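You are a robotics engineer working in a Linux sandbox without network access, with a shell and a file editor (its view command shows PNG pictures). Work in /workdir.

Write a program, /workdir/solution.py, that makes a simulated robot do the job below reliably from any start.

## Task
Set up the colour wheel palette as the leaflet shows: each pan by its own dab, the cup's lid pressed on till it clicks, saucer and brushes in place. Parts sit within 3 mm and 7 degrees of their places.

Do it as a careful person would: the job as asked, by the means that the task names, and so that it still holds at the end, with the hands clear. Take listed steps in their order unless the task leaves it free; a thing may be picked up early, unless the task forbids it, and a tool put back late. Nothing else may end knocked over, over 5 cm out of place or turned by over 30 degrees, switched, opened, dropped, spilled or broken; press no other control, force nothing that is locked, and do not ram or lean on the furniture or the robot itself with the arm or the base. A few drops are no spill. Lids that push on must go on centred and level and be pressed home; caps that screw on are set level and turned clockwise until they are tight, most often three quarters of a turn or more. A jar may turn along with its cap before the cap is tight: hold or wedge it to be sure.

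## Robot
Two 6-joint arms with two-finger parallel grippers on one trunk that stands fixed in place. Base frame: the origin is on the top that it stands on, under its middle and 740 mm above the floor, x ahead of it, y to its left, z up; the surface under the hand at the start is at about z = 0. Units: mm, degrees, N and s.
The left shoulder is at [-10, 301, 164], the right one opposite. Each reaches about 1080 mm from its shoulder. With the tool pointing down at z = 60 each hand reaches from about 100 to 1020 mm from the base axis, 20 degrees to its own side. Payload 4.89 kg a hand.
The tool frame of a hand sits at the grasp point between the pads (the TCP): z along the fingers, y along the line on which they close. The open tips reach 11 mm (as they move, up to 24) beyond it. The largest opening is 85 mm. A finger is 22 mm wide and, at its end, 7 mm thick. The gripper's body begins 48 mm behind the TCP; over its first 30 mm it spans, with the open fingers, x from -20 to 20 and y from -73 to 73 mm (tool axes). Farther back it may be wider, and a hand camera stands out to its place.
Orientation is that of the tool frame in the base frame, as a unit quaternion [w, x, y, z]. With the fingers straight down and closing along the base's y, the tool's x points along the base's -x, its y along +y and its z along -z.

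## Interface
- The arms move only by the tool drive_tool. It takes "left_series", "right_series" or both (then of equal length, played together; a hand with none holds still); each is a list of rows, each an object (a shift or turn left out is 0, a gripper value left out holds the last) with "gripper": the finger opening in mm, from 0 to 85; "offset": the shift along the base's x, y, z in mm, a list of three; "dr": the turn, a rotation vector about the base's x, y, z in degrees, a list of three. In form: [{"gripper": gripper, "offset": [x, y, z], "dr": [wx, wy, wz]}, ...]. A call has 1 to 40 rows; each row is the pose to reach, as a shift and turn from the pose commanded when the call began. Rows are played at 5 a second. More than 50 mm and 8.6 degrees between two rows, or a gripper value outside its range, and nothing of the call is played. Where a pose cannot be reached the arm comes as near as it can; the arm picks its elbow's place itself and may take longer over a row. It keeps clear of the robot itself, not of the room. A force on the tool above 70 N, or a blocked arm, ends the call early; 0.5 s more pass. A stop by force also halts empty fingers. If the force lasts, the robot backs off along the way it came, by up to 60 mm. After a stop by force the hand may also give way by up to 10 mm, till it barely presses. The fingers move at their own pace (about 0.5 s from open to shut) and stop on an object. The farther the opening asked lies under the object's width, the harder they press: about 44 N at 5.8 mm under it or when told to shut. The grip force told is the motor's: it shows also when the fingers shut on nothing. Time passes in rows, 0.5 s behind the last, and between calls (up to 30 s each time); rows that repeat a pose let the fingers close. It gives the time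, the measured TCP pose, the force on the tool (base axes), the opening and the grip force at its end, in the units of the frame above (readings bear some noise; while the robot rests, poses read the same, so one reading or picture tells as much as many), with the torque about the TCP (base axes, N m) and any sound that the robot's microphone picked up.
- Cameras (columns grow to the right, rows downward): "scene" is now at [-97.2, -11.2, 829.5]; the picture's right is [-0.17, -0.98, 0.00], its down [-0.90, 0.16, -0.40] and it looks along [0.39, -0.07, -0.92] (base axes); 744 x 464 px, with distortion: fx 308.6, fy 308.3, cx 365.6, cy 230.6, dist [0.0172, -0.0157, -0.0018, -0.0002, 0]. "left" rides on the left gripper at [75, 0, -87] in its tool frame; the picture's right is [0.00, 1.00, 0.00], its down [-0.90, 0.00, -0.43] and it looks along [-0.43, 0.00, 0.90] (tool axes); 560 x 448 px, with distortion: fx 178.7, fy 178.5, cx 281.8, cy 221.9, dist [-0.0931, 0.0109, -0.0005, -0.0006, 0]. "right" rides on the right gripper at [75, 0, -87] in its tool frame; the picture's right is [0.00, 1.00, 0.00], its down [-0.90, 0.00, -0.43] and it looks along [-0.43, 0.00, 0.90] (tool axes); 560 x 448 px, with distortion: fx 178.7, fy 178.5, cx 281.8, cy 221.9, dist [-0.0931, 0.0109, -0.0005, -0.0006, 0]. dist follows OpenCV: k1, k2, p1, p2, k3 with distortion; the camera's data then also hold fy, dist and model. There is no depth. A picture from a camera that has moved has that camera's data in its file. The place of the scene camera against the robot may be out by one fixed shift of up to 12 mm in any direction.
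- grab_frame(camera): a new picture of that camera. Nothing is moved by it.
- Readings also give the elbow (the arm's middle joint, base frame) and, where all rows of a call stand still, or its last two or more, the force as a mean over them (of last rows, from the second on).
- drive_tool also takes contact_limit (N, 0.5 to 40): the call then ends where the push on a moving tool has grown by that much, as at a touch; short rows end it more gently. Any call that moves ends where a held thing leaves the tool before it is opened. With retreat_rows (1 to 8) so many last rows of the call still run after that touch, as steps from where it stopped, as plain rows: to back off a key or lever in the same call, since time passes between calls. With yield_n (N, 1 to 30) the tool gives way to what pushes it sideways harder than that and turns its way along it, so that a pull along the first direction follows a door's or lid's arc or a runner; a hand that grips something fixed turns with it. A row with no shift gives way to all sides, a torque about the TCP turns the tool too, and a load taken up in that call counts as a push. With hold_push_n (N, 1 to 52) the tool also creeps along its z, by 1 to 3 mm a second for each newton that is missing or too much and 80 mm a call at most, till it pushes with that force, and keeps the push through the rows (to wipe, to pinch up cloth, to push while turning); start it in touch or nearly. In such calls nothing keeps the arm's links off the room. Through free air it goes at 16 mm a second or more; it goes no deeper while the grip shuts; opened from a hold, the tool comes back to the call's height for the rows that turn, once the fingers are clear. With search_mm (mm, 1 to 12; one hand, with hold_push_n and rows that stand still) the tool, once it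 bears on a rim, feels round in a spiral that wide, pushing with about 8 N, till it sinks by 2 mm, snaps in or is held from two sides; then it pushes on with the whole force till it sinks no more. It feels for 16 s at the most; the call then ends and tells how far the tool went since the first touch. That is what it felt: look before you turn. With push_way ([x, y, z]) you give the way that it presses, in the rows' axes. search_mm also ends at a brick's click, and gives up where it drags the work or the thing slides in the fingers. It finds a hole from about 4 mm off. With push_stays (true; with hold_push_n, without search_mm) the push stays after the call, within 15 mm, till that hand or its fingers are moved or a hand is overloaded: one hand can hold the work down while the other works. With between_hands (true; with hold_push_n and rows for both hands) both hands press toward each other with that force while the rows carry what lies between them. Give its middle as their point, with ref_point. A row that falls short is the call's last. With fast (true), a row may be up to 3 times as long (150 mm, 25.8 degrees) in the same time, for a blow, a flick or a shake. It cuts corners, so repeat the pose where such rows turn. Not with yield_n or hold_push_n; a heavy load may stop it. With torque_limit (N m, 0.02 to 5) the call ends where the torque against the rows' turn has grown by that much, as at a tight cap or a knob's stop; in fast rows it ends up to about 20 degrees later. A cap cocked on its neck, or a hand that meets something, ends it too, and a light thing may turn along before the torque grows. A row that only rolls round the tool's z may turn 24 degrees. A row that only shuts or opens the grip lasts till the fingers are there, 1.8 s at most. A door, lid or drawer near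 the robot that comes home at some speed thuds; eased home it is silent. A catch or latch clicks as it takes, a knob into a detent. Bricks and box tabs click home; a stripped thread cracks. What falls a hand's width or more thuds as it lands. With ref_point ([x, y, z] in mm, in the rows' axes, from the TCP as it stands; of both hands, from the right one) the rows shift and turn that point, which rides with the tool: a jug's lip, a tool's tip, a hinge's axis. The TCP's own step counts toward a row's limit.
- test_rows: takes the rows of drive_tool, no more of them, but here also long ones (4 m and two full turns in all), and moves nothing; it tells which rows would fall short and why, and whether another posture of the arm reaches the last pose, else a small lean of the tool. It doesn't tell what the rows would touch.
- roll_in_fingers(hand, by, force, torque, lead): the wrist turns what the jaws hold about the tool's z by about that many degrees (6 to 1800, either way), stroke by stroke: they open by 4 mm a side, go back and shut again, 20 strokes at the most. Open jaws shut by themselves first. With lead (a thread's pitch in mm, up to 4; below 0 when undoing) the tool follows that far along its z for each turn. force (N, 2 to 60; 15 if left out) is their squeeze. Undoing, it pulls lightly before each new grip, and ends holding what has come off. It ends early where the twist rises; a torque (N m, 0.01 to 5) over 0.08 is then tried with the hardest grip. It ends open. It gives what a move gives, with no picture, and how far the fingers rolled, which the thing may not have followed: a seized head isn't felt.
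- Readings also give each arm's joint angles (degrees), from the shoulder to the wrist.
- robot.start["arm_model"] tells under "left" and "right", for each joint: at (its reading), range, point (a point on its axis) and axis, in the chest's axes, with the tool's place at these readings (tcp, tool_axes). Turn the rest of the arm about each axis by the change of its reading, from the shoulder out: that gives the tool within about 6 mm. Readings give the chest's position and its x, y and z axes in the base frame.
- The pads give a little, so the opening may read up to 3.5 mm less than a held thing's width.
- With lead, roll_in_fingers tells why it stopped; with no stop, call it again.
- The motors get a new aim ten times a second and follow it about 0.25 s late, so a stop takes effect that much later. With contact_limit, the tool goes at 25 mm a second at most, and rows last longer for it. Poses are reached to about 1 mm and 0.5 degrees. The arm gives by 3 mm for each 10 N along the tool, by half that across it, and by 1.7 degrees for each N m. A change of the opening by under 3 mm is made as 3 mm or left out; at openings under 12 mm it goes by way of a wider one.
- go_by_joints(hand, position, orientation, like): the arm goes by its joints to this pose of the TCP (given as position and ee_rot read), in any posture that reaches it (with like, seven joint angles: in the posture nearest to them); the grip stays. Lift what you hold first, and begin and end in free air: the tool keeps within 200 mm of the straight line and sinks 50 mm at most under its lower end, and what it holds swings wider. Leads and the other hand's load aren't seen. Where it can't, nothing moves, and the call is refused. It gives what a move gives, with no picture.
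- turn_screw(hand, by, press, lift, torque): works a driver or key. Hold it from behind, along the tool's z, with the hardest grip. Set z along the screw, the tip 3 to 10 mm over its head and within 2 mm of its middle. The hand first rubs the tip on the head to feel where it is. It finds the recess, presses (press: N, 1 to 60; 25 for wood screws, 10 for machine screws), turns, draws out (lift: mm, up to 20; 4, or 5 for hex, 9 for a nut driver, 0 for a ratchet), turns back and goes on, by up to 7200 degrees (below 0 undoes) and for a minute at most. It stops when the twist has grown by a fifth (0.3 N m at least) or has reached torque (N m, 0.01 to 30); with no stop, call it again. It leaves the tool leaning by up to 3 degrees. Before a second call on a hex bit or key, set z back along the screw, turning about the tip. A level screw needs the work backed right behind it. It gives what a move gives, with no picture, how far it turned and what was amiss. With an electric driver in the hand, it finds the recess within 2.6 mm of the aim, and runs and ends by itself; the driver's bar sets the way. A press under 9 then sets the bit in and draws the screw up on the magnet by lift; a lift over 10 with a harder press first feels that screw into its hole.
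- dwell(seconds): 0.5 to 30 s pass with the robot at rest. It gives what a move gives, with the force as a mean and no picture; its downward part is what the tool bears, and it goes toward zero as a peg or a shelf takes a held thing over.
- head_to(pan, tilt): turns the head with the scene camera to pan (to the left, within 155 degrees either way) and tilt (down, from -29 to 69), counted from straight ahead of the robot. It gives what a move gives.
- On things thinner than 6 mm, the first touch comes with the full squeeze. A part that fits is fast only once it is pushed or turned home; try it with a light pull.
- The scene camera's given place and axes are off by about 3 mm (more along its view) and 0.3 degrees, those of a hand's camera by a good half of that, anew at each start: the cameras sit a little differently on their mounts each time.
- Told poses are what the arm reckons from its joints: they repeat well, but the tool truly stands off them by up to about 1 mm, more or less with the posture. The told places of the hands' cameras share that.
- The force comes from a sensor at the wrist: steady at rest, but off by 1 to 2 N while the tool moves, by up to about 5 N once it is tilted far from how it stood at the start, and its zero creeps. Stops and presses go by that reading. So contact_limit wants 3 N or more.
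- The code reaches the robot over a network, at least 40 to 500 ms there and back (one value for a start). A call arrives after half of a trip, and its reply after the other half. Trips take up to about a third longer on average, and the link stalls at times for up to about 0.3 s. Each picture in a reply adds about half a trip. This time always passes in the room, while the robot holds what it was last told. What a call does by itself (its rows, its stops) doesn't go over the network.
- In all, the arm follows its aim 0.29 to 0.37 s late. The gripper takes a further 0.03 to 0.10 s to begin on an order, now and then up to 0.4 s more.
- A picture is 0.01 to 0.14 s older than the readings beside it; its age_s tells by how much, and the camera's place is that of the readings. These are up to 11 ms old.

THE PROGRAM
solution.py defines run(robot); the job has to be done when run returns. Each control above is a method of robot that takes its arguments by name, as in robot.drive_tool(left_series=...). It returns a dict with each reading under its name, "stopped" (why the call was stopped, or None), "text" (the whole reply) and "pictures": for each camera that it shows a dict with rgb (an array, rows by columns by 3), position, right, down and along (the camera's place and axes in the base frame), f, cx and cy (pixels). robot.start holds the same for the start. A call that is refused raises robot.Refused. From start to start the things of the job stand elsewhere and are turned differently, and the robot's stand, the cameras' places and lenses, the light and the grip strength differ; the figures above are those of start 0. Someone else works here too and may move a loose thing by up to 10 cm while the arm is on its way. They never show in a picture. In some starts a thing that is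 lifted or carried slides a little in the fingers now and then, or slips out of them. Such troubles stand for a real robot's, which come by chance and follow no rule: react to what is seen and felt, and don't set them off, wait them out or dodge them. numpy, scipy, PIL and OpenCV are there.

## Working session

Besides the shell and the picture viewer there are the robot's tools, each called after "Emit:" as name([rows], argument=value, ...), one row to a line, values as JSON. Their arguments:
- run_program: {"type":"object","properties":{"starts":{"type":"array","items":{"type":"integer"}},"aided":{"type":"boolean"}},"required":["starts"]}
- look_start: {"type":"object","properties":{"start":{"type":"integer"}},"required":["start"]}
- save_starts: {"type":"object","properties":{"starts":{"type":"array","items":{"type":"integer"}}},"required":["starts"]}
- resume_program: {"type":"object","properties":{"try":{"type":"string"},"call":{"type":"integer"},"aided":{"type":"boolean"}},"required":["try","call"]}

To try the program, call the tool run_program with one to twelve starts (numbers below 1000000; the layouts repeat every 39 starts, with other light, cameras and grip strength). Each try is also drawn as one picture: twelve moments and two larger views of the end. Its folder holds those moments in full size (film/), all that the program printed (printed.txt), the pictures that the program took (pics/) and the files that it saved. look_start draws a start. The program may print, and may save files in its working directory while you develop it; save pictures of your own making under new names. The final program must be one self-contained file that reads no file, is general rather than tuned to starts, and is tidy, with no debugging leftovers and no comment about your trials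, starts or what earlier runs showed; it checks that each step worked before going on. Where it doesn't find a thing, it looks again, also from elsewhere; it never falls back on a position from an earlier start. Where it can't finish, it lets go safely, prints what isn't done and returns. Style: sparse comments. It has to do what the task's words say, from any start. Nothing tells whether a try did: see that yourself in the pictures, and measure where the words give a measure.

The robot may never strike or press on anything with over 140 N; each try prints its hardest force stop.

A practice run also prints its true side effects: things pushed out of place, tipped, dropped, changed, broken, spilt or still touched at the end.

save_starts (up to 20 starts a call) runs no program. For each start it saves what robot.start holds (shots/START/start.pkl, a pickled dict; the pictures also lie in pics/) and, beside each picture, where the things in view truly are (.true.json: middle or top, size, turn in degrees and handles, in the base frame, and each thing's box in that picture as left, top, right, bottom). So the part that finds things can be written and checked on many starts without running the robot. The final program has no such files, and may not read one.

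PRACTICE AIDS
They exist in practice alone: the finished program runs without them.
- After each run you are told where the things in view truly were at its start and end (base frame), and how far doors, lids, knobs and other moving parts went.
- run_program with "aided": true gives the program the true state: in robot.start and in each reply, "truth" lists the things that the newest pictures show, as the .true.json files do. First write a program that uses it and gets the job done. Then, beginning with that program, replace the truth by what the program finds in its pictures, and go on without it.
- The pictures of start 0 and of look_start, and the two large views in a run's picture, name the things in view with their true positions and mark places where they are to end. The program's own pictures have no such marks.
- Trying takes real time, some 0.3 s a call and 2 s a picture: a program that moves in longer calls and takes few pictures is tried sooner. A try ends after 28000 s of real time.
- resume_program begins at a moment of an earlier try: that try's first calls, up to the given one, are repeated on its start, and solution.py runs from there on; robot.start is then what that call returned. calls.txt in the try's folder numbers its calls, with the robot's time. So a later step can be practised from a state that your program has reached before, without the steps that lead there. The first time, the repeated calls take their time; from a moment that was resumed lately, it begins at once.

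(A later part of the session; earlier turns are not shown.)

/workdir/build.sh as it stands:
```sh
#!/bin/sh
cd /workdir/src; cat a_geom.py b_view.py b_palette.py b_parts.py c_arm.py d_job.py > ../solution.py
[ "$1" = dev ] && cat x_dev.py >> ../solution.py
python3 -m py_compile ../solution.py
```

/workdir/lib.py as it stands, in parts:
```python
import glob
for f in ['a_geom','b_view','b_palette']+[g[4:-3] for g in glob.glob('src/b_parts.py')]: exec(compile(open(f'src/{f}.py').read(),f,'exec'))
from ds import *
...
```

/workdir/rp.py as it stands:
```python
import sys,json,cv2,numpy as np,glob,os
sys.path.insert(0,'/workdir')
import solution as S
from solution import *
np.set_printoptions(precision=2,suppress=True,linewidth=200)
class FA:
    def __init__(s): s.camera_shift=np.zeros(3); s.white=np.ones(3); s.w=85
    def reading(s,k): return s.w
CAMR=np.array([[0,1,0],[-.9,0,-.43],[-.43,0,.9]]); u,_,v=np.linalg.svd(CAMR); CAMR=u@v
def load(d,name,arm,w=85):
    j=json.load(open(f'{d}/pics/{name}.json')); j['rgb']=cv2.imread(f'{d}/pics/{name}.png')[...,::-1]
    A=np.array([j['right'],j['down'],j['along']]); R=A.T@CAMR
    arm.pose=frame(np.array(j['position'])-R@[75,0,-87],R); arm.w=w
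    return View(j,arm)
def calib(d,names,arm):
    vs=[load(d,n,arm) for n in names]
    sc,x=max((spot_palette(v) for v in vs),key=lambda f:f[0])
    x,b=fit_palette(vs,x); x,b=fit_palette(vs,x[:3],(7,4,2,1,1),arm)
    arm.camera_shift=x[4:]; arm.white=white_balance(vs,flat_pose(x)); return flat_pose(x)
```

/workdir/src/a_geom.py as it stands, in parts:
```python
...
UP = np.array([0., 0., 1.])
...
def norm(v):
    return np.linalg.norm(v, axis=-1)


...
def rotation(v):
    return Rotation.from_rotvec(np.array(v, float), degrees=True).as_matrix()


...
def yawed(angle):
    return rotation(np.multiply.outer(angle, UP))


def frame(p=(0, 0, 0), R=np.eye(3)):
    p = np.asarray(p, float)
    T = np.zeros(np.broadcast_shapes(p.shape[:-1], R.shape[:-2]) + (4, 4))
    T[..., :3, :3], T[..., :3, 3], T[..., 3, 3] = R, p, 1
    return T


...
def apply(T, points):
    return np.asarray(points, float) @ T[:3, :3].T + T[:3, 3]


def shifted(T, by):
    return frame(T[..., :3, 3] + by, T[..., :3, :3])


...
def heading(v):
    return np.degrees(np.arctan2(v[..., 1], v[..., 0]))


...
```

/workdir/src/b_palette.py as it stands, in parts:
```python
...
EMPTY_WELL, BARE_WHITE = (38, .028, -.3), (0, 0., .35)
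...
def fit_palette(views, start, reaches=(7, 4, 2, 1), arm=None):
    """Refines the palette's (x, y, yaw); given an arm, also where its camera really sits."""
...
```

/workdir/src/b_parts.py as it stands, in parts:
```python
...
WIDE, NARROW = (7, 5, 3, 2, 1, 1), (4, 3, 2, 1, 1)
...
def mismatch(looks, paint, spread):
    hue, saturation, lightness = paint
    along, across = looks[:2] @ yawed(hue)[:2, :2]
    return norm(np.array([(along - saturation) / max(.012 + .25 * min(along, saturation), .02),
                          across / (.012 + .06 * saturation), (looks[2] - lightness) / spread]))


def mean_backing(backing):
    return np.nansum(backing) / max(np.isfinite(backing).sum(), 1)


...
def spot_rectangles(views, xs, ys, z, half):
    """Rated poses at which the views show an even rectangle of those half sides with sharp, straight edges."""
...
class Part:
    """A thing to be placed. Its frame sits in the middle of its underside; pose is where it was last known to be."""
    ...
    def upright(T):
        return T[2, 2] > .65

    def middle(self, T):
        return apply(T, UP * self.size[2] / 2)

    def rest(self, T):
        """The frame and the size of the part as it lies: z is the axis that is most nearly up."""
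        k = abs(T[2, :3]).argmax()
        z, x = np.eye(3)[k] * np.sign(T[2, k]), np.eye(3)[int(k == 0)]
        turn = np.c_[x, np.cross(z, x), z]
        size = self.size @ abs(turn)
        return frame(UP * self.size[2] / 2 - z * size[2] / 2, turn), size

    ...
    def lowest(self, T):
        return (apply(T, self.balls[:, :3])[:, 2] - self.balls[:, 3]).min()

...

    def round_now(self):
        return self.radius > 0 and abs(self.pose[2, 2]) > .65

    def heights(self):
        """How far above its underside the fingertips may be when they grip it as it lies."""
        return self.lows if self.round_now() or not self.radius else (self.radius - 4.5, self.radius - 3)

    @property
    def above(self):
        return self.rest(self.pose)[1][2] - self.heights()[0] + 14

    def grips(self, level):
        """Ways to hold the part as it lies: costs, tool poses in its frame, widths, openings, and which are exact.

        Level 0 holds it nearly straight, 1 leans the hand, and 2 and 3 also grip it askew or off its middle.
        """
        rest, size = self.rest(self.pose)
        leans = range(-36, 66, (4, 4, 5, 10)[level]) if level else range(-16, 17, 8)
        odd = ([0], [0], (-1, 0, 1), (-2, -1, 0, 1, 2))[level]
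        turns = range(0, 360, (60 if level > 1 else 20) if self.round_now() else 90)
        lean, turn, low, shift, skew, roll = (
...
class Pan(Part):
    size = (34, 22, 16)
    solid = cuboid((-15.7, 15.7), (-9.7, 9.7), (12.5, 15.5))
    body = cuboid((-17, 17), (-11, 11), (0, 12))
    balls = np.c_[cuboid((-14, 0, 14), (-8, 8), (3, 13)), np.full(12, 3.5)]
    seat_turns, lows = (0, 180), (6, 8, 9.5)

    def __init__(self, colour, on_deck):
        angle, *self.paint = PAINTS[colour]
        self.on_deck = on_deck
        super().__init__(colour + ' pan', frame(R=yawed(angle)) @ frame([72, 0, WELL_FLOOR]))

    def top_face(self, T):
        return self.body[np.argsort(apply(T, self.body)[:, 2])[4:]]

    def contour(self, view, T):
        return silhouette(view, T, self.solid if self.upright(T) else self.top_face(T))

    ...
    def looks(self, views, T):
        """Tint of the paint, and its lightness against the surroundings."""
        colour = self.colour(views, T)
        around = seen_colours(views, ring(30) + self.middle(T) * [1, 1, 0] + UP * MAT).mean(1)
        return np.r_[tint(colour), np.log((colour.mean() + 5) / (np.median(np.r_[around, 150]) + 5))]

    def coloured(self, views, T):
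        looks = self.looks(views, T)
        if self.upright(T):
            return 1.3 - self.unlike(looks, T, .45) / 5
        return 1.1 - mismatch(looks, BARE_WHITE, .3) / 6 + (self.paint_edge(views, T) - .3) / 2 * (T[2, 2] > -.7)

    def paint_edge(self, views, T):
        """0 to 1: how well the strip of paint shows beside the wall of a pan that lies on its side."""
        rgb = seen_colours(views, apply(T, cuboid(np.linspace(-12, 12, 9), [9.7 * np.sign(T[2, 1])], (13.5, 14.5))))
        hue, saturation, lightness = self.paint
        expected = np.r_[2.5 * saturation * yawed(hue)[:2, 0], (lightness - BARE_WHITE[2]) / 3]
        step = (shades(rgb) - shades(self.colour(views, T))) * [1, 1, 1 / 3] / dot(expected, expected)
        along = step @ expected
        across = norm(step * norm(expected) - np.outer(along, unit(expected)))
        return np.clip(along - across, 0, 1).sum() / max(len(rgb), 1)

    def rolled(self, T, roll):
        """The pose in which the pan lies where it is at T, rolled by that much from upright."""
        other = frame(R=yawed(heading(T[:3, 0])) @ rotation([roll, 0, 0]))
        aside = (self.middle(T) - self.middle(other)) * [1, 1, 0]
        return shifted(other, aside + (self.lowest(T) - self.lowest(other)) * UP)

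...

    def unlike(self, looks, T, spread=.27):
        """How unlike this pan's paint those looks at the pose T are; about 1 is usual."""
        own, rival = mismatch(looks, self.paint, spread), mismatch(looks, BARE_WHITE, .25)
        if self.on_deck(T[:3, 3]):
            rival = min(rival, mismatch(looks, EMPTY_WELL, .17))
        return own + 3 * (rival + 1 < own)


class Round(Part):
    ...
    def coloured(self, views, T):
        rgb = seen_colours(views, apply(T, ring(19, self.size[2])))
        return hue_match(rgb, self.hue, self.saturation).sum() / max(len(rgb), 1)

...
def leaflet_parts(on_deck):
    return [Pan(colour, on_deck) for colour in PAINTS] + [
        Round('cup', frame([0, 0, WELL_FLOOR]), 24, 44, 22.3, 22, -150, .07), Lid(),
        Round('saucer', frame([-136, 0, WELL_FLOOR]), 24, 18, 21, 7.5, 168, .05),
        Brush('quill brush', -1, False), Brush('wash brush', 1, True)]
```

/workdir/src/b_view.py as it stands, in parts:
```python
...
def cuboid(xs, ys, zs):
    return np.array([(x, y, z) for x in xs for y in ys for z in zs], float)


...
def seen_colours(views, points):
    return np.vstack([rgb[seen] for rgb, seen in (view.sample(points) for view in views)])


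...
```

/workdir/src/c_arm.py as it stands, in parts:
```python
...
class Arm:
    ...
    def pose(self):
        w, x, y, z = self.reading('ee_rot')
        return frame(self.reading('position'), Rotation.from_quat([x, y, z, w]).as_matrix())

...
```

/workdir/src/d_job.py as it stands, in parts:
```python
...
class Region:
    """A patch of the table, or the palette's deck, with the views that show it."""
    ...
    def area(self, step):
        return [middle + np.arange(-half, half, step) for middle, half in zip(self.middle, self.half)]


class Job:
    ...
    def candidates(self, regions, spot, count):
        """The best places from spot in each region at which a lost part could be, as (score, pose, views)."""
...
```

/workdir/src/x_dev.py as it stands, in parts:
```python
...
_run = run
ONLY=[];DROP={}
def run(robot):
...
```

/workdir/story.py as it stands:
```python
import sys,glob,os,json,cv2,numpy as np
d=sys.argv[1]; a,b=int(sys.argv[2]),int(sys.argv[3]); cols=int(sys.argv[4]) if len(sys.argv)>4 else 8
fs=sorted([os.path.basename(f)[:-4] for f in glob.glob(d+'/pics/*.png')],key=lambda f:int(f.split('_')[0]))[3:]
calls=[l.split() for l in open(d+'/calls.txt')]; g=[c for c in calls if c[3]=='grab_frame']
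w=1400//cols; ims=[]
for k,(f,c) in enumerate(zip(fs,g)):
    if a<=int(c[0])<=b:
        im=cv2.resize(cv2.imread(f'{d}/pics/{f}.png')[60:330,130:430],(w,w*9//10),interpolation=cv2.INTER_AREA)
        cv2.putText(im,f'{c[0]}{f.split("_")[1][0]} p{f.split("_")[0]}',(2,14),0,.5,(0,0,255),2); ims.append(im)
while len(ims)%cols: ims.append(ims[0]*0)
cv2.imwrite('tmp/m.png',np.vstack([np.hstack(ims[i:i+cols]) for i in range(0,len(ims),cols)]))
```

View /workdir/tmp/m.png

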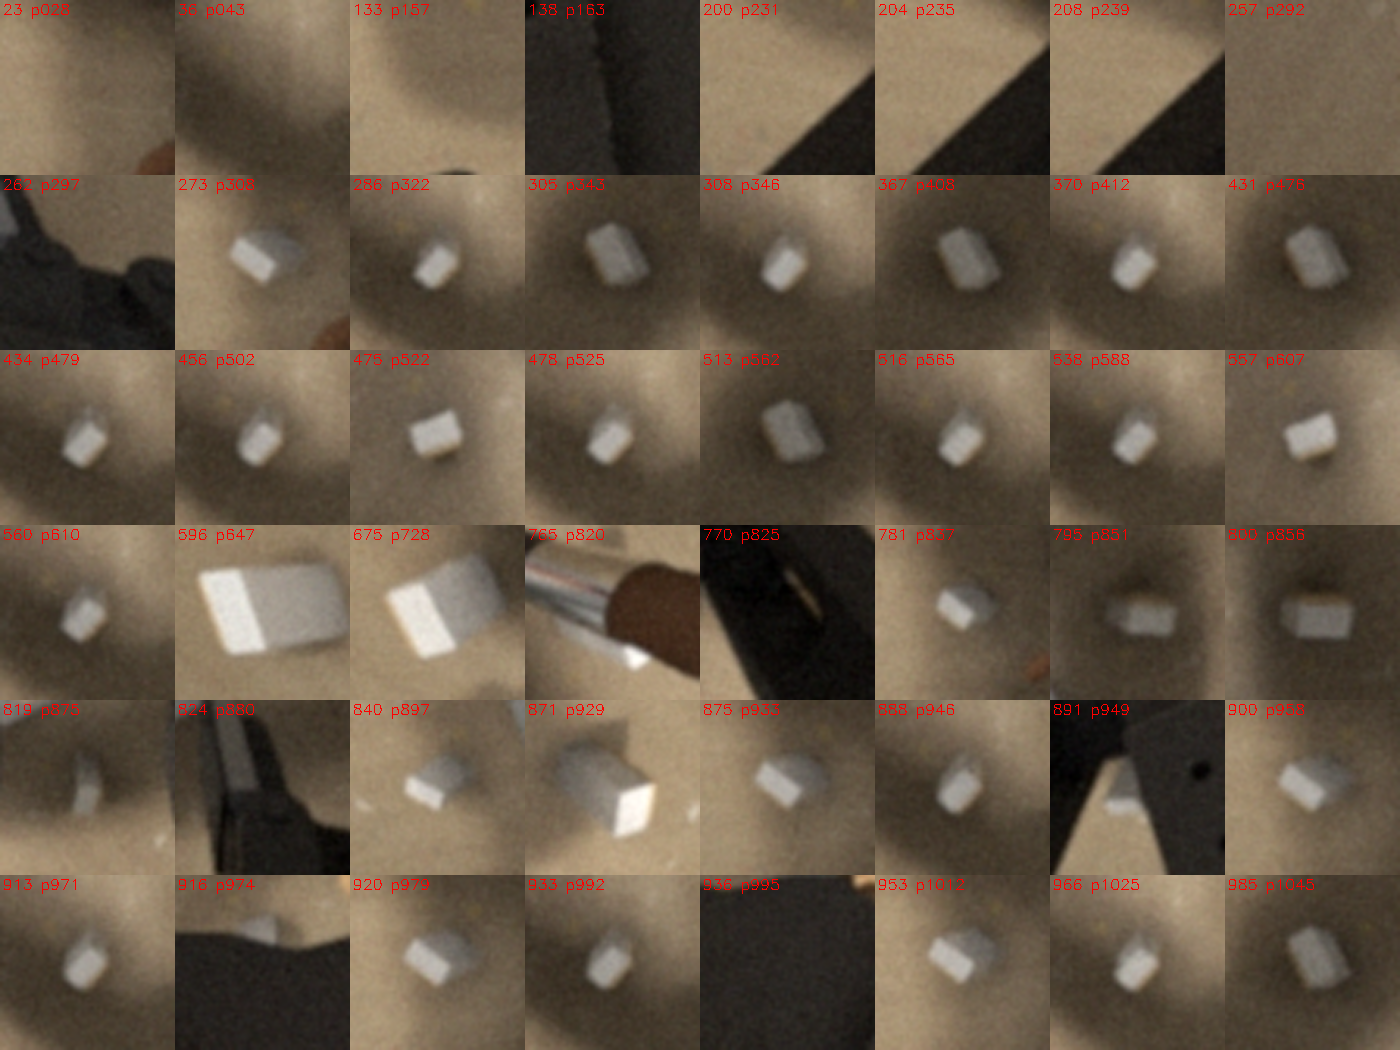

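```bash
cd /workdir && cp -r src tmp/src_v5 && python3 - <<'EOF'
import re
p='src/b_parts.py'; s=open(p).read()
s=s.replace("""    seat_turns, lows = (0, 180), (6, 8, 9.5)

""","""    seat_turns, lows = (0, 180), (6, 8, 9.5)
    attitudes = [rotation([roll, 0, 0]) @ yawed(yaw)
                 for roll, yaw in ((0, 0), (90, 0), (-90, 0), (180, 0), (90, 90), (-90, 90))]

""")
s=s.replace("""    def top_face(self, T):
        return self.body""","""    @property
    def roll_axis(self):
        return int(abs(self.pose[2, 0]) > .65)

    def top_face(self, T):
        return self.body""")
s=s.replace('''        """0 to 1: how well the strip of paint shows beside the wall of a pan that lies on its side."""
        rgb = seen_colours(views, apply(T, cuboid(np.linspace(-12, 12, 9), [9.7 * np.sign(T[2, 1])], (13.5, 14.5))))
''','''        """0 to 1: how well the strip of paint shows beside the upper wall of a pan that has fallen over."""
        strip = cuboid(np.linspace(-.75, .75, 9), [1], (13.5, 14.5))
        rgb = seen_colours(views, apply(T, strip @ self.rest(T)[0][:3, [0, 2, 2]].T * [15.7, 9.7, 0] + strip * UP))
''')
old=s[s.index("    def rolled(self, T, roll):"):s.index("    def unlike(self")]
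new='''    def laid(self, T, attitude):
        """The pose in which the pan lies where it is at T, but in another attitude."""
        other = frame(R=yawed(heading((T @ self.rest(T)[0])[:3, 0])) @ attitude)
        aside = (self.middle(T) - self.middle(other)) * [1, 1, 0]
        return shifted(other, aside + (self.lowest(T) - self.lowest(other)) * UP)

    def measure(self, views, start, reaches=WIDE):
        if self.upright(start):
            return Part.measure(self, views, start, reaches)
        starts = [start] + [self.laid(start, attitude) for attitude in self.attitudes]
        return max((Part.measure(self, views, T, reaches) for T in starts),
                   key=lambda found: 2 * mean_backing(found[1]) + min(self.coloured(views, found[0]), 1.1))

    def spot_fallen(self, views, area, ground):
        found = []
        for k, half, height in ((1, (17, 6.3), 22), (3, (17, 11), 16), (4, (11, 6.3), 34)):
            turn = frame(R=self.attitudes[k])
            for score, face in spot_rectangles(views, *area(1.25), ground + height, half):
                T = face @ turn @ frame(-self.top_face(turn).mean(0))
                found.append((score - mismatch(self.looks(views, T), BARE_WHITE, .3) / 12, T))
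        return found

'''
s=s.replace(old,new)
open(p,'w').write(s)
EOF
grep -n "roll_axis" src/*.py; ./build.sh; cat t_s6.py; ls t_*.py; ls runs | awk -F_ '{print $1}' | uniq -c | tr '\n' ' '
```

```text
src/b_parts.py:108:    least_slant, pushes, roll_axis, play = 0, (4, 7), 0, 2.8
src/b_parts.py:193:        askew = (1 - abs(tools[:, self.roll_axis, 1])) * (not self.upright(self.pose))
src/b_parts.py:254:    def roll_axis(self):
src/b_parts.py:380:    least_slant, roll_axis, play = 22, 1, 4
from rp import *
import pickle,warnings
from multiprocessing import Pool
warnings.simplefilter('ignore')
cal=pickle.load(open('tmp/cal.pkl','rb'))
def wb(rgb,cut,lo=.5):
    rgb = rgb[np.argsort(rgb.max(1))][:max((rgb.max(1) < cut).sum(), 20)]
    rgb = rgb[int(len(rgb)*lo):] + 1
    return np.median(rgb / rgb.mean(1, keepdims=True), 0)
def survey(d,cut,hue):
    j=Job.__new__(Job); j.parts=leaflet_parts(j.on_deck); j.palette=cal[d]['right'][2]; j.middle_y=j.palette[1,3]
    j.parts[14].hue=hue; regions=[]
    for side,sg in (('left',1),('right',-1)):
        sh,wh,pal,n,hub,k=cal[d][side]; a=FA(); a.camera_shift,a.white=sh,wb(hub,cut)
        regions.append(Region([load(d,f,a) for f in n],(315,j.middle_y+sg*260),(255,300),False))
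    for p in j.parts:
        if not isinstance(p,Pan): j.find_by_colour(p,regions)
    j.find_pans(j.parts[:12],regions)
    return {p.name:(None if p.lost else (p.middle(p.pose),p.unlike(p.looks(p.views,p.pose),p.pose) if isinstance(p,Pan) else p.coloured(p.views,p.pose))) for p in j.parts}
def one(d):
    a,b=survey(d,240,165),survey(d,222,168)
    for n in a:
        if a[n] is None or b[n] is None or norm(a[n][0]-b[n][0])>4: print(d,n,a[n],b[n],flush=True)
    return a,b
if __name__=='__main__':
    with Pool(2) as p: r=p.map(one,list(cal),1)
    for n in r[0][0]:
        print(n,*[np.percentile([x[k][n][1] for x in r if x[k][n]],[0,50,100]) for k in (0,1)])
t_bind.py
t_br.py
t_br2.py
t_chain.py
t_col.py
t_col2.py
t_colfit.py
t_colplot.py
t_colstat.py
t_dim.py
t_end.py
t_f3.py
t_fall.py
t_feas.py
t_feas2.py
t_fit.py
t_fit2.py
t_fit3.py
t_hist.py
t_home.py
t_id.py
t_lid.py
t_lid2.py
t_lid3.py
t_lid4.py
t_lid5.py
t_pal.py
t_pan.py
t_pan2.py
t_pan3.py
t_pan4.py
t_round.py
t_s1.py
t_s2.py
t_s3.py
t_s4.py
t_s5.py
t_s6.py
t_s7.py
t_seat.py
t_show.py
t_show2.py
t_side.py
t_spot.py
t_st.py
t_swap.py
      1 003       1 004       1 005       1 006       1 007       1 008       1 009       2 010      12 011       2 012       3 013       1 014       6 015       4 016       4 017       2 018       8 019       1 020       8 021       8 022       1 023       9 024       9 025      10 026      10 027       1 028       1 029       1 030      10 031       1 032       1 033       1 034       1 035       5 036      12 037      10 038      12 039       1 040      12 041       1 042       1 043       1 044       1 045       1 046 
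```

```bash
cd /workdir && python3 - <<'EOF'
p='src/b_parts.py'; s=open(p).read()
old=s[s.index("        strip = cuboid(np.linspace(-.75"):s.index("        hue, saturation, lightness = self.paint\n        expected")]
new='''        long_side, _, up = self.rest(T)[0][:3, :3].T
        edge = (np.outer(np.linspace(-.75, .75, 9), long_side) + up) * [15.7, 9.7, 0]
        rgb = seen_colours(views, apply(T, np.vstack([edge + z * UP for z in (13.5, 14.5)])))
'''
s=s.replace(old,new); open(p,'w').write(s)
EOF
./build.sh; ls runs/041_start7822/pics/*.png | head -14; cat > t_end2.py <<'EOF'
from rp import *
import warnings,time; warnings.simplefilter('ignore')
d='runs/041_start7822'
fs=sorted([os.path.basename(f)[:-4] for f in glob.glob(d+'/pics/*.png')],key=lambda f:int(f.split('_')[0]))[3:]
R=[f for f in fs if 'right' in f]
a=FA(); pal=calib(d,R[1:4],a); print(a.camera_shift,a.white,pal[:3,3])
for pair in (('308','322'),('343','346'),('408','412'),('522','525'),('933','946')):
    j=Job.__new__(Job); j.parts=leaflet_parts(j.on_deck); j.palette=pal; j.middle_y=pal[1,3]
    views=[load(d,n+'_right',a) for n in pair]
    reg=[Region(views,(315,j.middle_y-(600 if pair[0]=='522' else 260)),(255,300),False)]
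    p=j.parts[6];t=time.time()
    for score,T,vs in j.candidates(reg,p.spot_fallen,4):
        T2,b=p.measure(vs,T)
        print('  ',round(score,2),p.middle(T),'->',p.middle(T2),T2[:3,2],T2[2,0].round(2),b,round(p.coloured(vs,T2),2),round(score/2+mean_backing(b)+p.coloured(vs,T2)/2,2))
    print(pair,time.time()-t)
EOF
python3 t_end2.py
```

```text
runs/041_start7822/pics/000_left.png
runs/041_start7822/pics/000_right.png
runs/041_start7822/pics/000_scene.png
runs/041_start7822/pics/008_left.png
runs/041_start7822/pics/012_left.png
runs/041_start7822/pics/015_left.png
runs/041_start7822/pics/019_left.png
runs/041_start7822/pics/024_left.png
runs/041_start7822/pics/028_right.png
runs/041_start7822/pics/031_right.png
runs/041_start7822/pics/035_right.png
runs/041_start7822/pics/038_right.png
runs/041_start7822/pics/043_right.png
runs/041_start7822/pics/049_right.png
[-1.03 -0.7  -4.12] [1.04 1.01 0.96] [314.03 -89.57   0.  ]
   0.55 [ 350.28 -532.1    21.  ] -> [ 350.24 -530.16   21.99] [ 0.77 -0.64  0.  ] 1.0 [0.64 0.48] 0.99 1.32
   0.37 [ 352.78 -535.85   15.  ] -> [ 355.64 -532.17   21.79] [ 0.82 -0.52  0.25] 0.44 [0.69 0.49] 1.03 1.29
   0.36 [ 301.88 -220.25   15.  ] -> [ 302.35 -222.49   10.83] [ 0. -0. -1.] -0.0 [0.26  nan] 1.03 0.96
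   0.36 [ 298.13 -222.75   21.  ] -> [ 300.27 -217.49   20.74] [-0.95  0.31 -0.  ] 1.0 [0.32  nan] 0.9 0.95
('308', '322') 5.0110485553741455
   0.47 [ 351.53 -532.1    21.  ] -> [ 352.15 -531.43   23.67] [ 0.75 -0.67  0.  ] 1.0 [0.43 0.56] 0.98 1.22
   0.43 [ 376.97 -178.67   21.  ] -> [ 370.86 -172.     21.58] [ 0.96 -0.28 -0.08] 0.93 [0.47  nan] 0.79 1.08
   0.41 [ 384.1  -461.35   15.  ] -> [ 383.47 -464.19    4.45] [-0.  0. -1.] 0.0 [0.39 0.26] 0.99 1.02
   0.41 [ 382.5  -465.32   21.  ] -> [ 383.16 -465.13    7.07] [-0.  0. -1.] 0.0 [0.44 0.25] 0.98 1.04
('343', '346') 4.523592472076416
   0.46 [ 350.28 -532.1    21.  ] -> [ 351.81 -530.46   25.49] [ 0.74 -0.67  0.  ] 1.0 [0.47 0.53] 0.89 1.18
   0.45 [ 381.25 -466.57   15.  ] -> [ 380.47 -466.03   17.32] [-0.05 -1.    0.  ] -0.0 [0.3  0.47] 0.98 1.1
   0.43 [ 381.6 -460.1   21. ] -> [ 381.81 -461.53    9.9 ] [-0.  0. -1.] -0.0 [0.28 0.5 ] 1.0 1.1
   0.4 [ 376.97 -178.67   21.  ] -> [ 378.42 -184.15   12.41] [-0.04  0.22  0.97] 0.2 [0.5 nan] 0.68 1.04
('408', '412') 4.306314706802368
   0.58 [ 350.28 -532.1    21.  ] -> [ 350.87 -532.     21.5 ] [ 0.78 -0.62  0.  ] 1.0 [0.55 0.43] 1.03 1.29
   0.38 [ 385.   -410.82   12.  ] -> [ 388.18 -413.08   13.7 ] [-0. -0. -1.] -0.0 [0.34 0.41] 0.98 1.06
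   0.37 [ 211.93 -398.94   21.  ] -> [ 210.99 -402.79   22.67] [0.41 0.91 0.  ] -1.0 [ nan 0.36] 0.75 0.92
   0.37 [ 384.1  -396.35   21.  ] -> [ 382.63 -397.26   11.03] [-0. -0. -1.] -0.0 [0.25 0.18] 0.84 0.82
('522', '525') 4.411761283874512
   0.52 [ 350.28 -530.85   21.  ] -> [ 349.92 -529.82   21.9 ] [ 0.74 -0.67  0.  ] -1.0 [0.68 0.47] 0.95 1.31
   0.37 [ 380.28 -174.53   21.  ] -> [ 382.28 -165.88   21.44] [0.89 0.43 0.12] -0.93 [0.48  nan] 1.03 1.19
   0.33 [ 352.78 -534.6    15.  ] -> [ 357.21 -535.53   17.96] [ 0.76 -0.58  0.29] 0.42 [0.68 0.55] 1.07 1.32
   0.3 [458.22 -62.42  21.  ] -> [455.45 -60.6   16.17] [-1.   -0.03 -0.  ] -0.0 [0.53  nan] 0.98 1.17
('933', '946') 4.406443119049072
```

```bash
cd /workdir && sed -n 255,275p runs/041_start7822/calls.txt; ./build.sh dev; sed -i "s/^ONLY=\[\];DROP={}/ONLY=['beige pan'];DROP={}/" solution.py; grep -n "^ONLY" solution.py
```

```text
255 415.4 s test_rows
256 417.4 s drive_tool
257 417.7 s grab_frame
258 419.4 s drive_tool
259 419.7 s test_rows
260 421.5 s drive_tool
261 421.7 s test_rows
262 422.0 s grab_frame
263 423.3 s drive_tool
264 424.3 s drive_tool
265 426.0 s drive_tool
266 427.5 s drive_tool
267 428.9 s drive_tool
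268 429.2 s test_rows
269 431.3 s drive_tool
270 432.8 s drive_tool
271 433.1 s test_rows
272 436.7 s drive_tool
273 436.9 s grab_frame
274 437.3 s test_rows
275 440.2 s drive_tool
1731:ONLY=['beige pan'];DROP={}
```

Emit:
resume_program(try="041_start7822", call=270, aided=true)

```text
start 7822: the program crashed; ended at 433 s after 0 calls; force stops 1, the hardest at 70 N; side effects: none; picture: runs/047_start7822/film.png
truly, at the start (base frame, mm): colour wheel palette middle [314.0, -77.0, 18.0], turned -88.0 degrees; blue paint pan middle [217.0, 298.0, 14.0], turned 2.0 degrees; orange paint pan middle [235.0, 226.0, 14.0], turned -122.0 degrees; black paint pan middle [217.0, 162.0, 14.0], turned 12.0 degrees; green paint pan middle [268.0, 315.0, 14.0], turned 123.0 degrees; pink paint pan middle [332.0, 207.0, 14.0], turned -123.0 degrees; grey paint pan middle [304.0, 154.0, 14.0], turned -72.0 degrees; red paint pan middle [183.0, -285.0, 14.0], turned -63.0 degrees; teal paint pan middle [206.0, -351.0, 14.0], turned -103.0 degrees; brown paint pan middle [196.0, -425.0, 14.0], turned -114.0 degrees; yellow paint pan middle [300.0, -279.0, 14.0], turned 22.0 degrees; purple paint pan middle [266.0, -381.0, 14.0], turned -87.0 degrees; beige paint pan middle [285.0, -485.0, 11.0], turned 175.0 degrees; wash brush middle [362.0, -382.0, 76.0], turned -90.0 degrees; quill brush middle [362.0, -444.0, 76.0], turned -90.0 degrees; water cup middle [374.0, 137.0, 28.0], turned -121.0 degrees
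truly, at the end (base frame, mm): colour wheel palette middle [314.0, -80.0, 18.0], turned -89.0 degrees; blue paint pan middle [252.0, -129.0, 17.0], turned -149.0 degrees; orange paint pan middle [377.0, -127.0, 17.0], turned 151.0 degrees; black paint pan middle [217.0, 162.0, 14.0], turned 12.0 degrees; green paint pan middle [268.0, 315.0, 14.0], turned 123.0 degrees; pink paint pan middle [315.0, -164.0, 17.0], turned 92.0 degrees; grey paint pan middle [304.0, 154.0, 14.0], turned -72.0 degrees; red paint pan middle [352.0, -154.0, 17.0], turned 120.0 degrees; teal paint pan middle [206.0, -351.0, 14.0], turned -103.0 degrees; brown paint pan middle [196.0, -425.0, 14.0], turned -114.0 degrees; yellow paint pan middle [387.0, -91.0, 17.0], turned 1.0 degrees; purple paint pan middle [279.0, -155.0, 17.0], turned -120.0 degrees; beige paint pan middle [352.0, -533.0, 17.0], turned -61.0 degrees; wash brush middle [362.0, -382.0, 76.0], turned -90.0 degrees; quill brush middle [362.0, -444.0, 76.0], turned -90.0 degrees; water cup middle [374.0, 137.0, 28.0], turned -121.0 degrees
Traceback (most recent call last):
  File "solution.py", line 1821, in run
    try: _run(R())
         ~~~~^^^^^
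  File "solution.py", line 1724, in run
    job.attempt('stopped', job.work)
    ~~~~~~~~~~~^^^^^^^^^^^^^^^^^^^^^
  File "solution.py", line 1690, in attempt
    step(*args)
    ~~~~^^^^^^^
  File "solution.py", line 1707, in work
    self.find_palette()
    ~~~~~~~~~~~~~~~~~^^
  File "solution.py", line 1175, in find_palette
    views = [View(pictures['scene'])] + [View(pictures[arm.name], arm) for arm in self.arms]
                  ~~~~~~~~^^^^^^^^^
KeyError: 'scene'

Traceback (most recent call last):
  File "solution.py", line 1825, in run
    u=TR.get(tn(p));S=job.seat(p)
                      ~~~~~~~~^^^
  File "solution.py", line 1148, in seat
    return self.palette @ part.seat
           ~~~~~~~~~~~~~^~~~~~~~~~~
ValueError: matmul: Input operand 0 does not have enough dimensions (has 0, gufunc core with signature (n?,k),(k,m?)->(n?,m?) requires 1)
```

```bash
cd /workdir && ./build.sh && cat > t_when.py <<'EOF'
from rp import *
d='runs/041_start7822'
fs=sorted([os.path.basename(f)[:-4] for f in glob.glob(d+'/pics/*.png')],key=lambda f:int(f.split('_')[0]))[3:]
calls=[l.split() for l in open(d+'/calls.txt')]; g=[c for c in calls if c[3]=='grab_frame']
A={}
for side in('left','right'):
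    A[side]=FA(); pal=calib(d,[f for f in fs if side in f][1:4],A[side])
x=np.r_[pal[:2,3],heading(pal[:3,0])]
for f,c in zip(fs,g):
    if int(c[0])>275: break
    a=A[f.split('_')[1]]; v=load(d,f,a,35)
    y,b=fit_palette([v],x)
    print(c[0],f,a.pose[:3,3].round(), (y[:3],round(b.mean(),2)) if len(b)>50 and b.mean()>.42 and norm(a.pose[:2,3]-x[:2])<150 else '')
EOF
python3 t_when.py; python3 story.py runs/041_start7822 40 275 8
```

```text
7 008_left [375. 156. 221.] 
10 012_left [343. -41. 126.] (array([315.43, -90.97, -87.51]), np.float64(0.73))
13 015_left [ 365. -122.  125.] (array([315.25, -90.79, -87.51]), np.float64(0.75))
16 019_left [ 282. -145.  125.] (array([315.32, -91.02, -87.51]), np.float64(0.73))
20 024_left [370. 306. 221.] 
23 028_right [ 375. -342.  219.] 
26 031_right [ 343. -144.  125.] (array([313.99, -89.6 , -87.74]), np.float64(0.7))
29 035_right [366. -62. 124.] (array([314.04, -89.46, -87.69]), np.float64(0.67))
32 038_right [283. -41. 124.] (array([314.04, -89.6 , -87.61]), np.float64(0.69))
36 043_right [ 371. -492.  220.] 
40 049_right [ 145. -213.   86.] 
46 057_right [ 190. -281.   60.] 
50 061_right [ 194. -281.   59.] 
60 073_right [ 350. -153.   68.] (array([314.  , -89.19, -87.68]), np.float64(0.55))
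67 082_right [ 340. -160.   63.] (array([315.47, -91.87, -88.53]), np.float64(0.59))
70 085_right [ 420. -109.   89.] (array([315.59, -91.7 , -88.55]), np.float64(0.63))
76 093_left [141. 187.  85.] 
81 099_left [235. 223.  59.] 
90 109_left [375. 157. 221.] 
93 112_left [347. -43. 126.] (array([316.83, -93.61, -88.42]), np.float64(0.73))
96 116_left [ 369. -124.  125.] (array([316.83, -93.45, -88.4 ]), np.float64(0.74))
99 119_left [ 287. -146.  127.] (array([316.82, -93.07, -88.42]), np.float64(0.73))
103 124_left [370. 306. 220.] 
106 127_left [297. 299.  86.] 
111 133_left [233. 222.  59.] 
119 142_left [ 381. -129.   67.] (array([317.01, -93.24, -88.38]), np.float64(0.63))
125 148_left [ 378. -127.   45.] (array([316.95, -93.46, -88.41]), np.float64(0.66))
128 152_left [ 422. -220.   91.] 
133 157_right [ 320. -343.   88.] 
138 163_right [ 300. -279.   59.] 
146 172_right [388. -91.  66.] (array([315.37, -92.18, -88.68]), np.float64(0.65))
152 178_right [387. -89.  66.] (array([315.21, -92.28, -88.64]), np.float64(0.64))
155 181_right [ 377. -190.   90.] (array([315.67, -92.14, -88.58]), np.float64(0.67))
160 187_left [274. 377.  86.] 
165 192_left [217. 286.  59.] 
173 201_left [ 252. -128.   68.] (array([317.02, -93.46, -88.48]), np.float64(0.62))
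179 208_left [ 255. -127.   65.] (array([315.66, -93.5 , -89.26]), np.float64(0.59))
187 217_left [ 245. -117.   68.] (array([315.57, -93.59, -89.19]), np.float64(0.66))
190 220_left [ 294. -200.   91.] (array([315.06, -93.43, -89.12]), np.float64(0.71))
195 226_right [ 355. -339.   87.] 
200 231_right [ 270. -378.   59.] 
204 235_right [ 271. -382.   64.] 
208 239_right [ 271. -381.   60.] 
216 248_right [ 281. -157.   67.] (array([314.51, -92.56, -89.38]), np.float64(0.63))
221 253_right [ 284. -157.   67.] (array([314.68, -92.63, -89.37]), np.float64(0.61))
224 256_right [ 377. -167.   89.] (array([314.22, -92.07, -89.37]), np.float64(0.66))
229 262_left [242. 248.  85.] 
234 267_left [333. 205.  59.] 
242 275_left [ 315. -165.   66.] (array([315.05, -93.7 , -89.21]), np.float64(0.66))
249 283_left [ 315. -165.   67.] (array([314.78, -93.48, -89.45]), np.float64(0.66))
252 286_left [ 415. -175.   91.] (array([314.47, -93.69, -89.38]), np.float64(0.7))
257 292_right [ 256. -581.   86.] 
262 297_right [ 284. -500.   57.] 
273 308_right [ 374. -342.  220.] 
```

View /workdir/tmp/m.png

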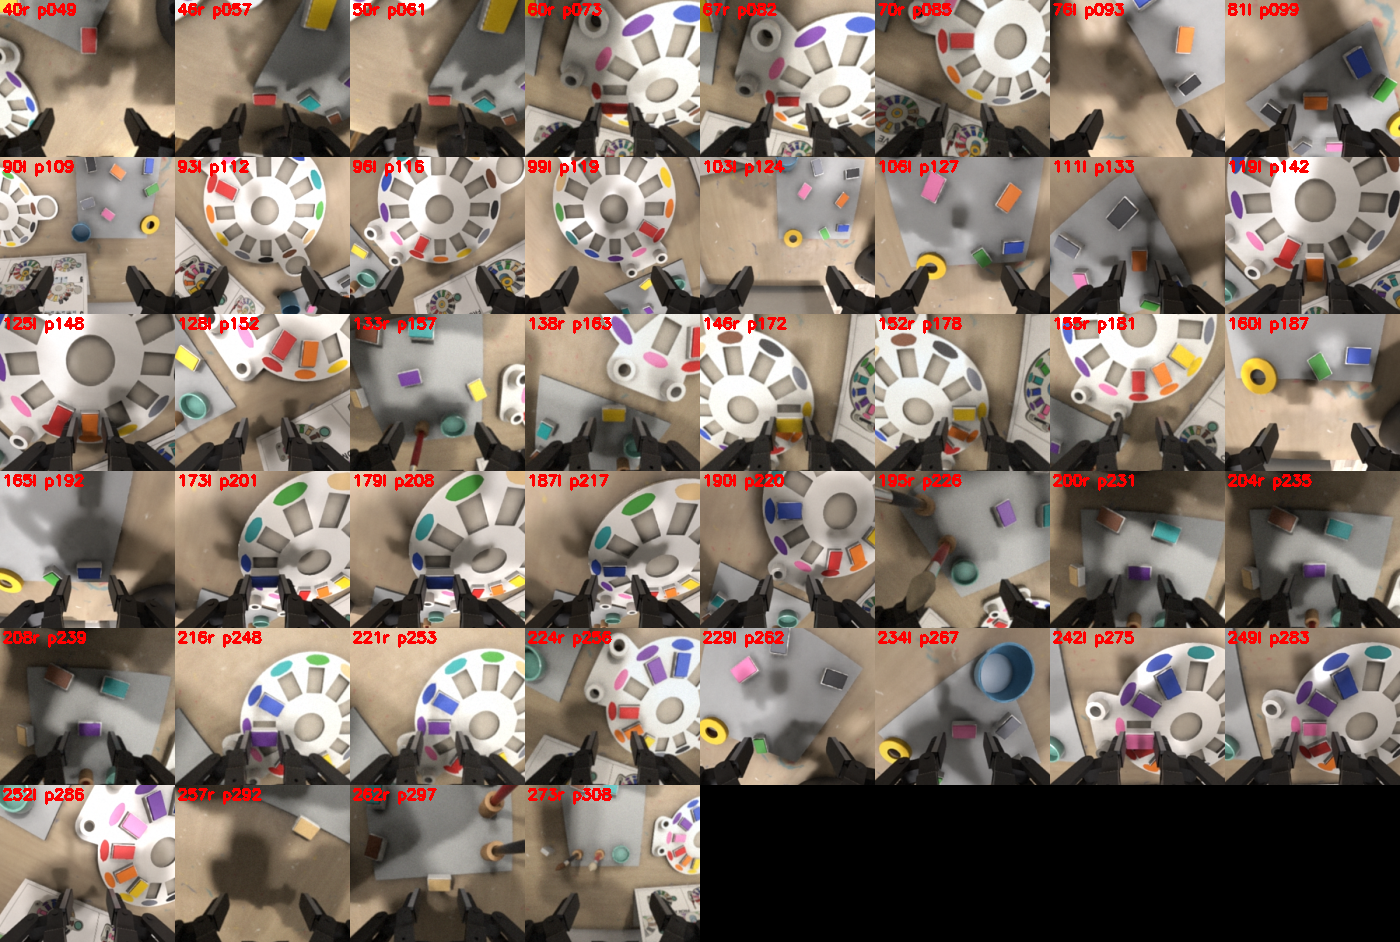

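```bash
cd /workdir && sed -n 119,129p runs/041_start7822/calls.txt; sed -n 60,68p runs/041_start7822/calls.txt; cat > solution.py <<'EOF'
def run(robot):
    s=robot.start
    print(s.get('stopped'), s['text'][:900])
EOF
```

```text
119 206.4 s grab_frame
120 207.8 s drive_tool
121 210.2 s drive_tool
122 212.3 s drive_tool
123 213.8 s drive_tool
124 215.2 s drive_tool
125 215.4 s grab_frame
126 215.8 s test_rows
127 217.5 s drive_tool
128 217.7 s grab_frame
129 218.2 s test_rows
60 102.2 s grab_frame
61 103.8 s drive_tool
62 106.1 s drive_tool
63 107.6 s drive_tool
64 125.8 s drive_tool
65 127.7 s drive_tool
66 129.7 s drive_tool
67 129.9 s grab_frame
68 130.3 s test_rows
```

Emit:
resume_program(try="041_start7822", call=124)

```text
start 7822: the program ran to its end; ended at 215 s after 0 calls; force stops 1, the hardest at 70 N; side effects: none; picture: runs/048_start7822/film.png
truly, at the start (base frame, mm): colour wheel palette middle [314.0, -77.0, 18.0], turned -88.0 degrees; blue paint pan middle [217.0, 298.0, 14.0], turned 2.0 degrees; orange paint pan middle [235.0, 226.0, 14.0], turned -122.0 degrees; black paint pan middle [217.0, 162.0, 14.0], turned 12.0 degrees; green paint pan middle [268.0, 315.0, 14.0], turned 123.0 degrees; pink paint pan middle [332.0, 207.0, 14.0], turned -123.0 degrees; grey paint pan middle [304.0, 154.0, 14.0], turned -72.0 degrees; red paint pan middle [183.0, -285.0, 14.0], turned -63.0 degrees; teal paint pan middle [206.0, -351.0, 14.0], turned -103.0 degrees; brown paint pan middle [196.0, -425.0, 14.0], turned -114.0 degrees; yellow paint pan middle [300.0, -279.0, 14.0], turned 22.0 degrees; purple paint pan middle [266.0, -381.0, 14.0], turned -87.0 degrees; beige paint pan middle [285.0, -485.0, 11.0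], turned 175.0 degrees; wash brush middle [362.0, -382.0, 76.0], turned -90.0 degrees; quill brush middle [362.0, -444.0, 76.0], turned -90.0 degrees; water cup middle [374.0, 137.0, 28.0], turned -121.0 degrees
truly, at the end (base frame, mm): colour wheel palette middle [316.0, -80.0, 18.0], turned -88.0 degrees; blue paint pan middle [217.0, 298.0, 14.0], turned 2.0 degrees; orange paint pan middle [379.0, -126.0, 17.0], turned 151.0 degrees; black paint pan middle [217.0, 162.0, 14.0], turned 12.0 degrees; green paint pan middle [268.0, 315.0, 14.0], turned 123.0 degrees; pink paint pan middle [332.0, 207.0, 14.0], turned -123.0 degrees; grey paint pan middle [304.0, 154.0, 14.0], turned -72.0 degrees; red paint pan middle [354.0, -153.0, 17.0], turned 122.0 degrees; teal paint pan middle [206.0, -351.0, 14.0], turned -103.0 degrees; brown paint pan middle [196.0, -425.0, 14.0], turned -114.0 degrees; yellow paint pan middle [300.0, -279.0, 14.0], turned 22.0 degrees; purple paint pan middle [266.0, -381.0, 14.0], turned -87.0 degrees; beige paint pan middle [285.0, -485.0, 11.0], turned 175.0 degrees; wash brush middle [362.0, -382.0, 76.0], turned -90.0 degrees; quill brush middle [362.0, -444.0, 76.0], turned -90.0 degrees; water cup middle [374.0, 137.0, 28.0], turned -121.0 degrees
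stopped in row 2 (left hand): the force on the tool passed its limit at 70 N (the readings are from after the stop); the commanded pose is now the measured one time_s: 215.2
left_position: [378.5, -125.7, 44.7]
left_ee_rot: [0.004, 0.245, 0.97, -0.001]
left_contact_force: [-0.5, 0.9, 0.2]
left_wrist_torque: [-0.15, -0.07, 0.01]
left_opening: 29.2
left_finger_force: 0.0
left_joint angles: [47.6, 29.8, 0.0, 99.2, 129.5, 90.2, 19.3]
left_elbow: [197.0, 259.0, 532.9]
right_position: [369.7, -491.4, 219.4]
right_ee_rot: [-0.001, 0.706, 0.708, 0.0]
right_contact_force: [0.2, 0.6, -0.2]
right_wrist_torque: [-0.09, 0.04, 0.01]
right_opening: 85.2
right_finger_force: 0.1
right_joint angles: [-37.9, -27.3, 0.0, 129.1, 101.7, 90.0, 51.9]
right_elbow: [-90.1, -295.2, 542.0]
left joints allow a turn about the tool's z of: [190.0, -150.0]
chest position: [-0.1, -0.1, 164.0]
chest axes: [[1.0, 0.0, 0.0], [0.0, 1.0, 0.0], [0.0, 0.0, 1.0]]
head pan, tilt: [-3.5, 63.4]
stops so far: 1, the hardest at 70 N
stopped in row 2 (left hand): the force on the tool passe
```

Emit:
resume_program(try="041_start7822", call=127)

```text
start 7822: the program ran to its end; ended at 218 s after 0 calls; force stops 1, the hardest at 70 N; side effects: none; picture: runs/049_start7822/film.png
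truly, at the start (base frame, mm): colour wheel palette middle [314.0, -77.0, 18.0], turned -88.0 degrees; blue paint pan middle [217.0, 298.0, 14.0], turned 2.0 degrees; orange paint pan middle [235.0, 226.0, 14.0], turned -122.0 degrees; black paint pan middle [217.0, 162.0, 14.0], turned 12.0 degrees; green paint pan middle [268.0, 315.0, 14.0], turned 123.0 degrees; pink paint pan middle [332.0, 207.0, 14.0], turned -123.0 degrees; grey paint pan middle [304.0, 154.0, 14.0], turned -72.0 degrees; red paint pan middle [183.0, -285.0, 14.0], turned -63.0 degrees; teal paint pan middle [206.0, -351.0, 14.0], turned -103.0 degrees; brown paint pan middle [196.0, -425.0, 14.0], turned -114.0 degrees; yellow paint pan middle [300.0, -279.0, 14.0], turned 22.0 degrees; purple paint pan middle [266.0, -381.0, 14.0], turned -87.0 degrees; beige paint pan middle [285.0, -485.0, 11.0], turned 175.0 degrees; wash brush middle [362.0, -382.0, 76.0], turned -90.0 degrees; quill brush middle [362.0, -444.0, 76.0], turned -90.0 degrees; water cup middle [374.0, 137.0, 28.0], turned -121.0 degrees
truly, at the end (base frame, mm): colour wheel palette middle [316.0, -80.0, 18.0], turned -88.0 degrees; orange paint pan middle [379.0, -126.0, 17.0], turned 151.0 degrees; black paint pan middle [217.0, 162.0, 14.0], turned 12.0 degrees; red paint pan middle [354.0, -153.0, 17.0], turned 121.0 degrees; teal paint pan middle [206.0, -351.0, 14.0], turned -103.0 degrees; brown paint pan middle [196.0, -425.0, 14.0], turned -114.0 degrees; yellow paint pan middle [300.0, -279.0, 14.0], turned 22.0 degrees; purple paint pan middle [266.0, -381.0, 14.0], turned -87.0 degrees; beige paint pan middle [285.0, -485.0, 11.0], turned 175.0 degrees; wash brush middle [362.0, -382.0, 76.0], turned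 -90.0 degrees; quill brush middle [362.0, -444.0, 76.0], turned -90.0 degrees; water cup middle [374.0, 137.0, 28.0], turned -121.0 degrees; glazed saucer middle [362.0, -323.0, 15.0], turned 107.0 degrees; palette leaflet middle [564.0, -55.0, 133.0], turned -86.0 degrees; brush board middle [292.0, -370.0, 15.0], turned -90.0 degrees
None time_s: 217.5
left_position: [422.3, -218.4, 90.4]
left_ee_rot: [-0.002, 0.245, 0.97, 0.0]
left_contact_force: [0.0, 0.2, -0.6]
left_wrist_torque: [-0.05, 0.01, -0.02]
left_opening: 40.0
left_finger_force: 0.0
left_joint angles: [49.9, 38.7, 0.0, 75.8, 114.4, 89.9, 21.6]
left_elbow: [226.0, 212.0, 495.9]
right_position: [369.7, -491.6, 219.4]
right_ee_rot: [-0.001, 0.706, 0.708, 0.0]
right_contact_force: [0.4, 0.4, 0.2]
right_wrist_torque: [-0.06, 0.06, 0.02]
right_opening: 85.2
right_finger_force: 0.1
right_joint angles: [-37.9, -27.3, 0.0, 129.1, 101.7, 90.0, 51.9]
right_elbow: [-90.1, -295.2, 542.0]
left joints allow a turn about the tool's z of: [190.0, -150.0]
chest position: [-0.1, -0.1, 164.0]
chest axes: [[1.0, 0.0, 0.0], [0.0, 1.0, 0.0], [0.0, 0.0, 1.0]]
head pan, tilt: [-3.5, 63.4]
stops so far: 1, the hardest at 70 N
```

```bash
cd /workdir && ./build.sh && md5sum solution.py
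```

```text
3903587d740650899a74d3f45ce85174  solution.py
```

```bash
cd /workdir && sed -n 350,356p runs/041_start7819/calls.txt; cat > tmp/dummy.py <<'EOF'
import numpy as np
OPEN,STEP,OPT=4.5,12,dict(contact_limit=15)
def run(robot):
    s=robot.start
    h=min(('left','right'),key=lambda h:s[h+'_position'][2])
    def p(t,s): print(t,s[h+'_position'],s[h+'_contact_force'],s[h+'_opening'],s.get('stopped'))
    p('start',s)
    s=robot.drive_tool(**{h+'_series':[{'gripper':s[h+'_opening']+OPEN}]*2});p('open',s)
    n=int(28/STEP)+1
    s=robot.drive_tool(**{h+'_series':[{'offset':[0,0,28*(i+1)/n]} for i in range(n)]},**OPT);p('up',s)
EOF
cp tmp/dummy.py solution.py
```

```text
350 438.0 s grab_frame
351 439.1 s drive_tool
352 441.7 s drive_tool
353 443.0 s drive_tool
354 444.0 s drive_tool
355 444.1 s grab_frame
356 444.2 s test_rows
```

Emit:
resume_program(try="041_start7822", call=122)

```text
start 7822: the program ran to its end; ended at 216 s after 2 calls; force stops 0; side effects: none; picture: runs/050_start7822/film.png
truly, at the start (base frame, mm): colour wheel palette middle [314.0, -77.0, 18.0], turned -88.0 degrees; blue paint pan middle [217.0, 298.0, 14.0], turned 2.0 degrees; orange paint pan middle [235.0, 226.0, 14.0], turned -122.0 degrees; black paint pan middle [217.0, 162.0, 14.0], turned 12.0 degrees; green paint pan middle [268.0, 315.0, 14.0], turned 123.0 degrees; pink paint pan middle [332.0, 207.0, 14.0], turned -123.0 degrees; grey paint pan middle [304.0, 154.0, 14.0], turned -72.0 degrees; red paint pan middle [183.0, -285.0, 14.0], turned -63.0 degrees; teal paint pan middle [206.0, -351.0, 14.0], turned -103.0 degrees; brown paint pan middle [196.0, -425.0, 14.0], turned -114.0 degrees; yellow paint pan middle [300.0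, -279.0, 14.0], turned 22.0 degrees; purple paint pan middle [266.0, -381.0, 14.0], turned -87.0 degrees; beige paint pan middle [285.0, -485.0, 11.0], turned 175.0 degrees; wash brush middle [362.0, -382.0, 76.0], turned -90.0 degrees; quill brush middle [362.0, -444.0, 76.0], turned -90.0 degrees; water cup middle [374.0, 137.0, 28.0], turned -121.0 degrees
truly, at the end (base frame, mm): colour wheel palette middle [316.0, -80.0, 18.0], turned -88.0 degrees; blue paint pan middle [217.0, 298.0, 14.0], turned 2.0 degrees; orange paint pan middle [379.0, -126.0, 17.0], turned 151.0 degrees; black paint pan middle [217.0, 162.0, 14.0], turned 12.0 degrees; green paint pan middle [268.0, 315.0, 14.0], turned 123.0 degrees; pink paint pan middle [332.0, 207.0, 14.0], turned -123.0 degrees; grey paint pan middle [304.0, 154.0, 14.0], turned -72.0 degrees; red paint pan middle [354.0, -153.0, 17.0], turned 122.0 degrees; teal paint pan middle [206.0, -351.0, 14.0], turned -103.0 degrees; brown paint pan middle [196.0, -425.0, 14.0], turned -114.0 degrees; yellow paint pan middle [300.0, -279.0, 14.0], turned 22.0 degrees; purple paint pan middle [266.0, -381.0, 14.0], turned -87.0 degrees; beige paint pan middle [285.0, -485.0, 11.0], turned 175.0 degrees; wash brush middle [362.0, -382.0, 76.0], turned -90.0 degrees; quill brush middle [362.0, -444.0, 76.0], turned -90.0 degrees; water cup middle [374.0, 137.0, 28.0], turned -121.0 degrees
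start [379.0, -125.9, 39.8] [0.6, -0.1, 0.7] 21.9 stopped in row 6 (left hand): the force on the tool changed by as much as was asked; the commanded pose now lies on the row's line, as far along as the tool got
open [379.1, -125.8, 40.0] [0.3, 0.4, 0.0] 26.0 None
up [378.9, -125.8, 67.6] [-0.2, 0.5, 0.0] 26.4 None
```

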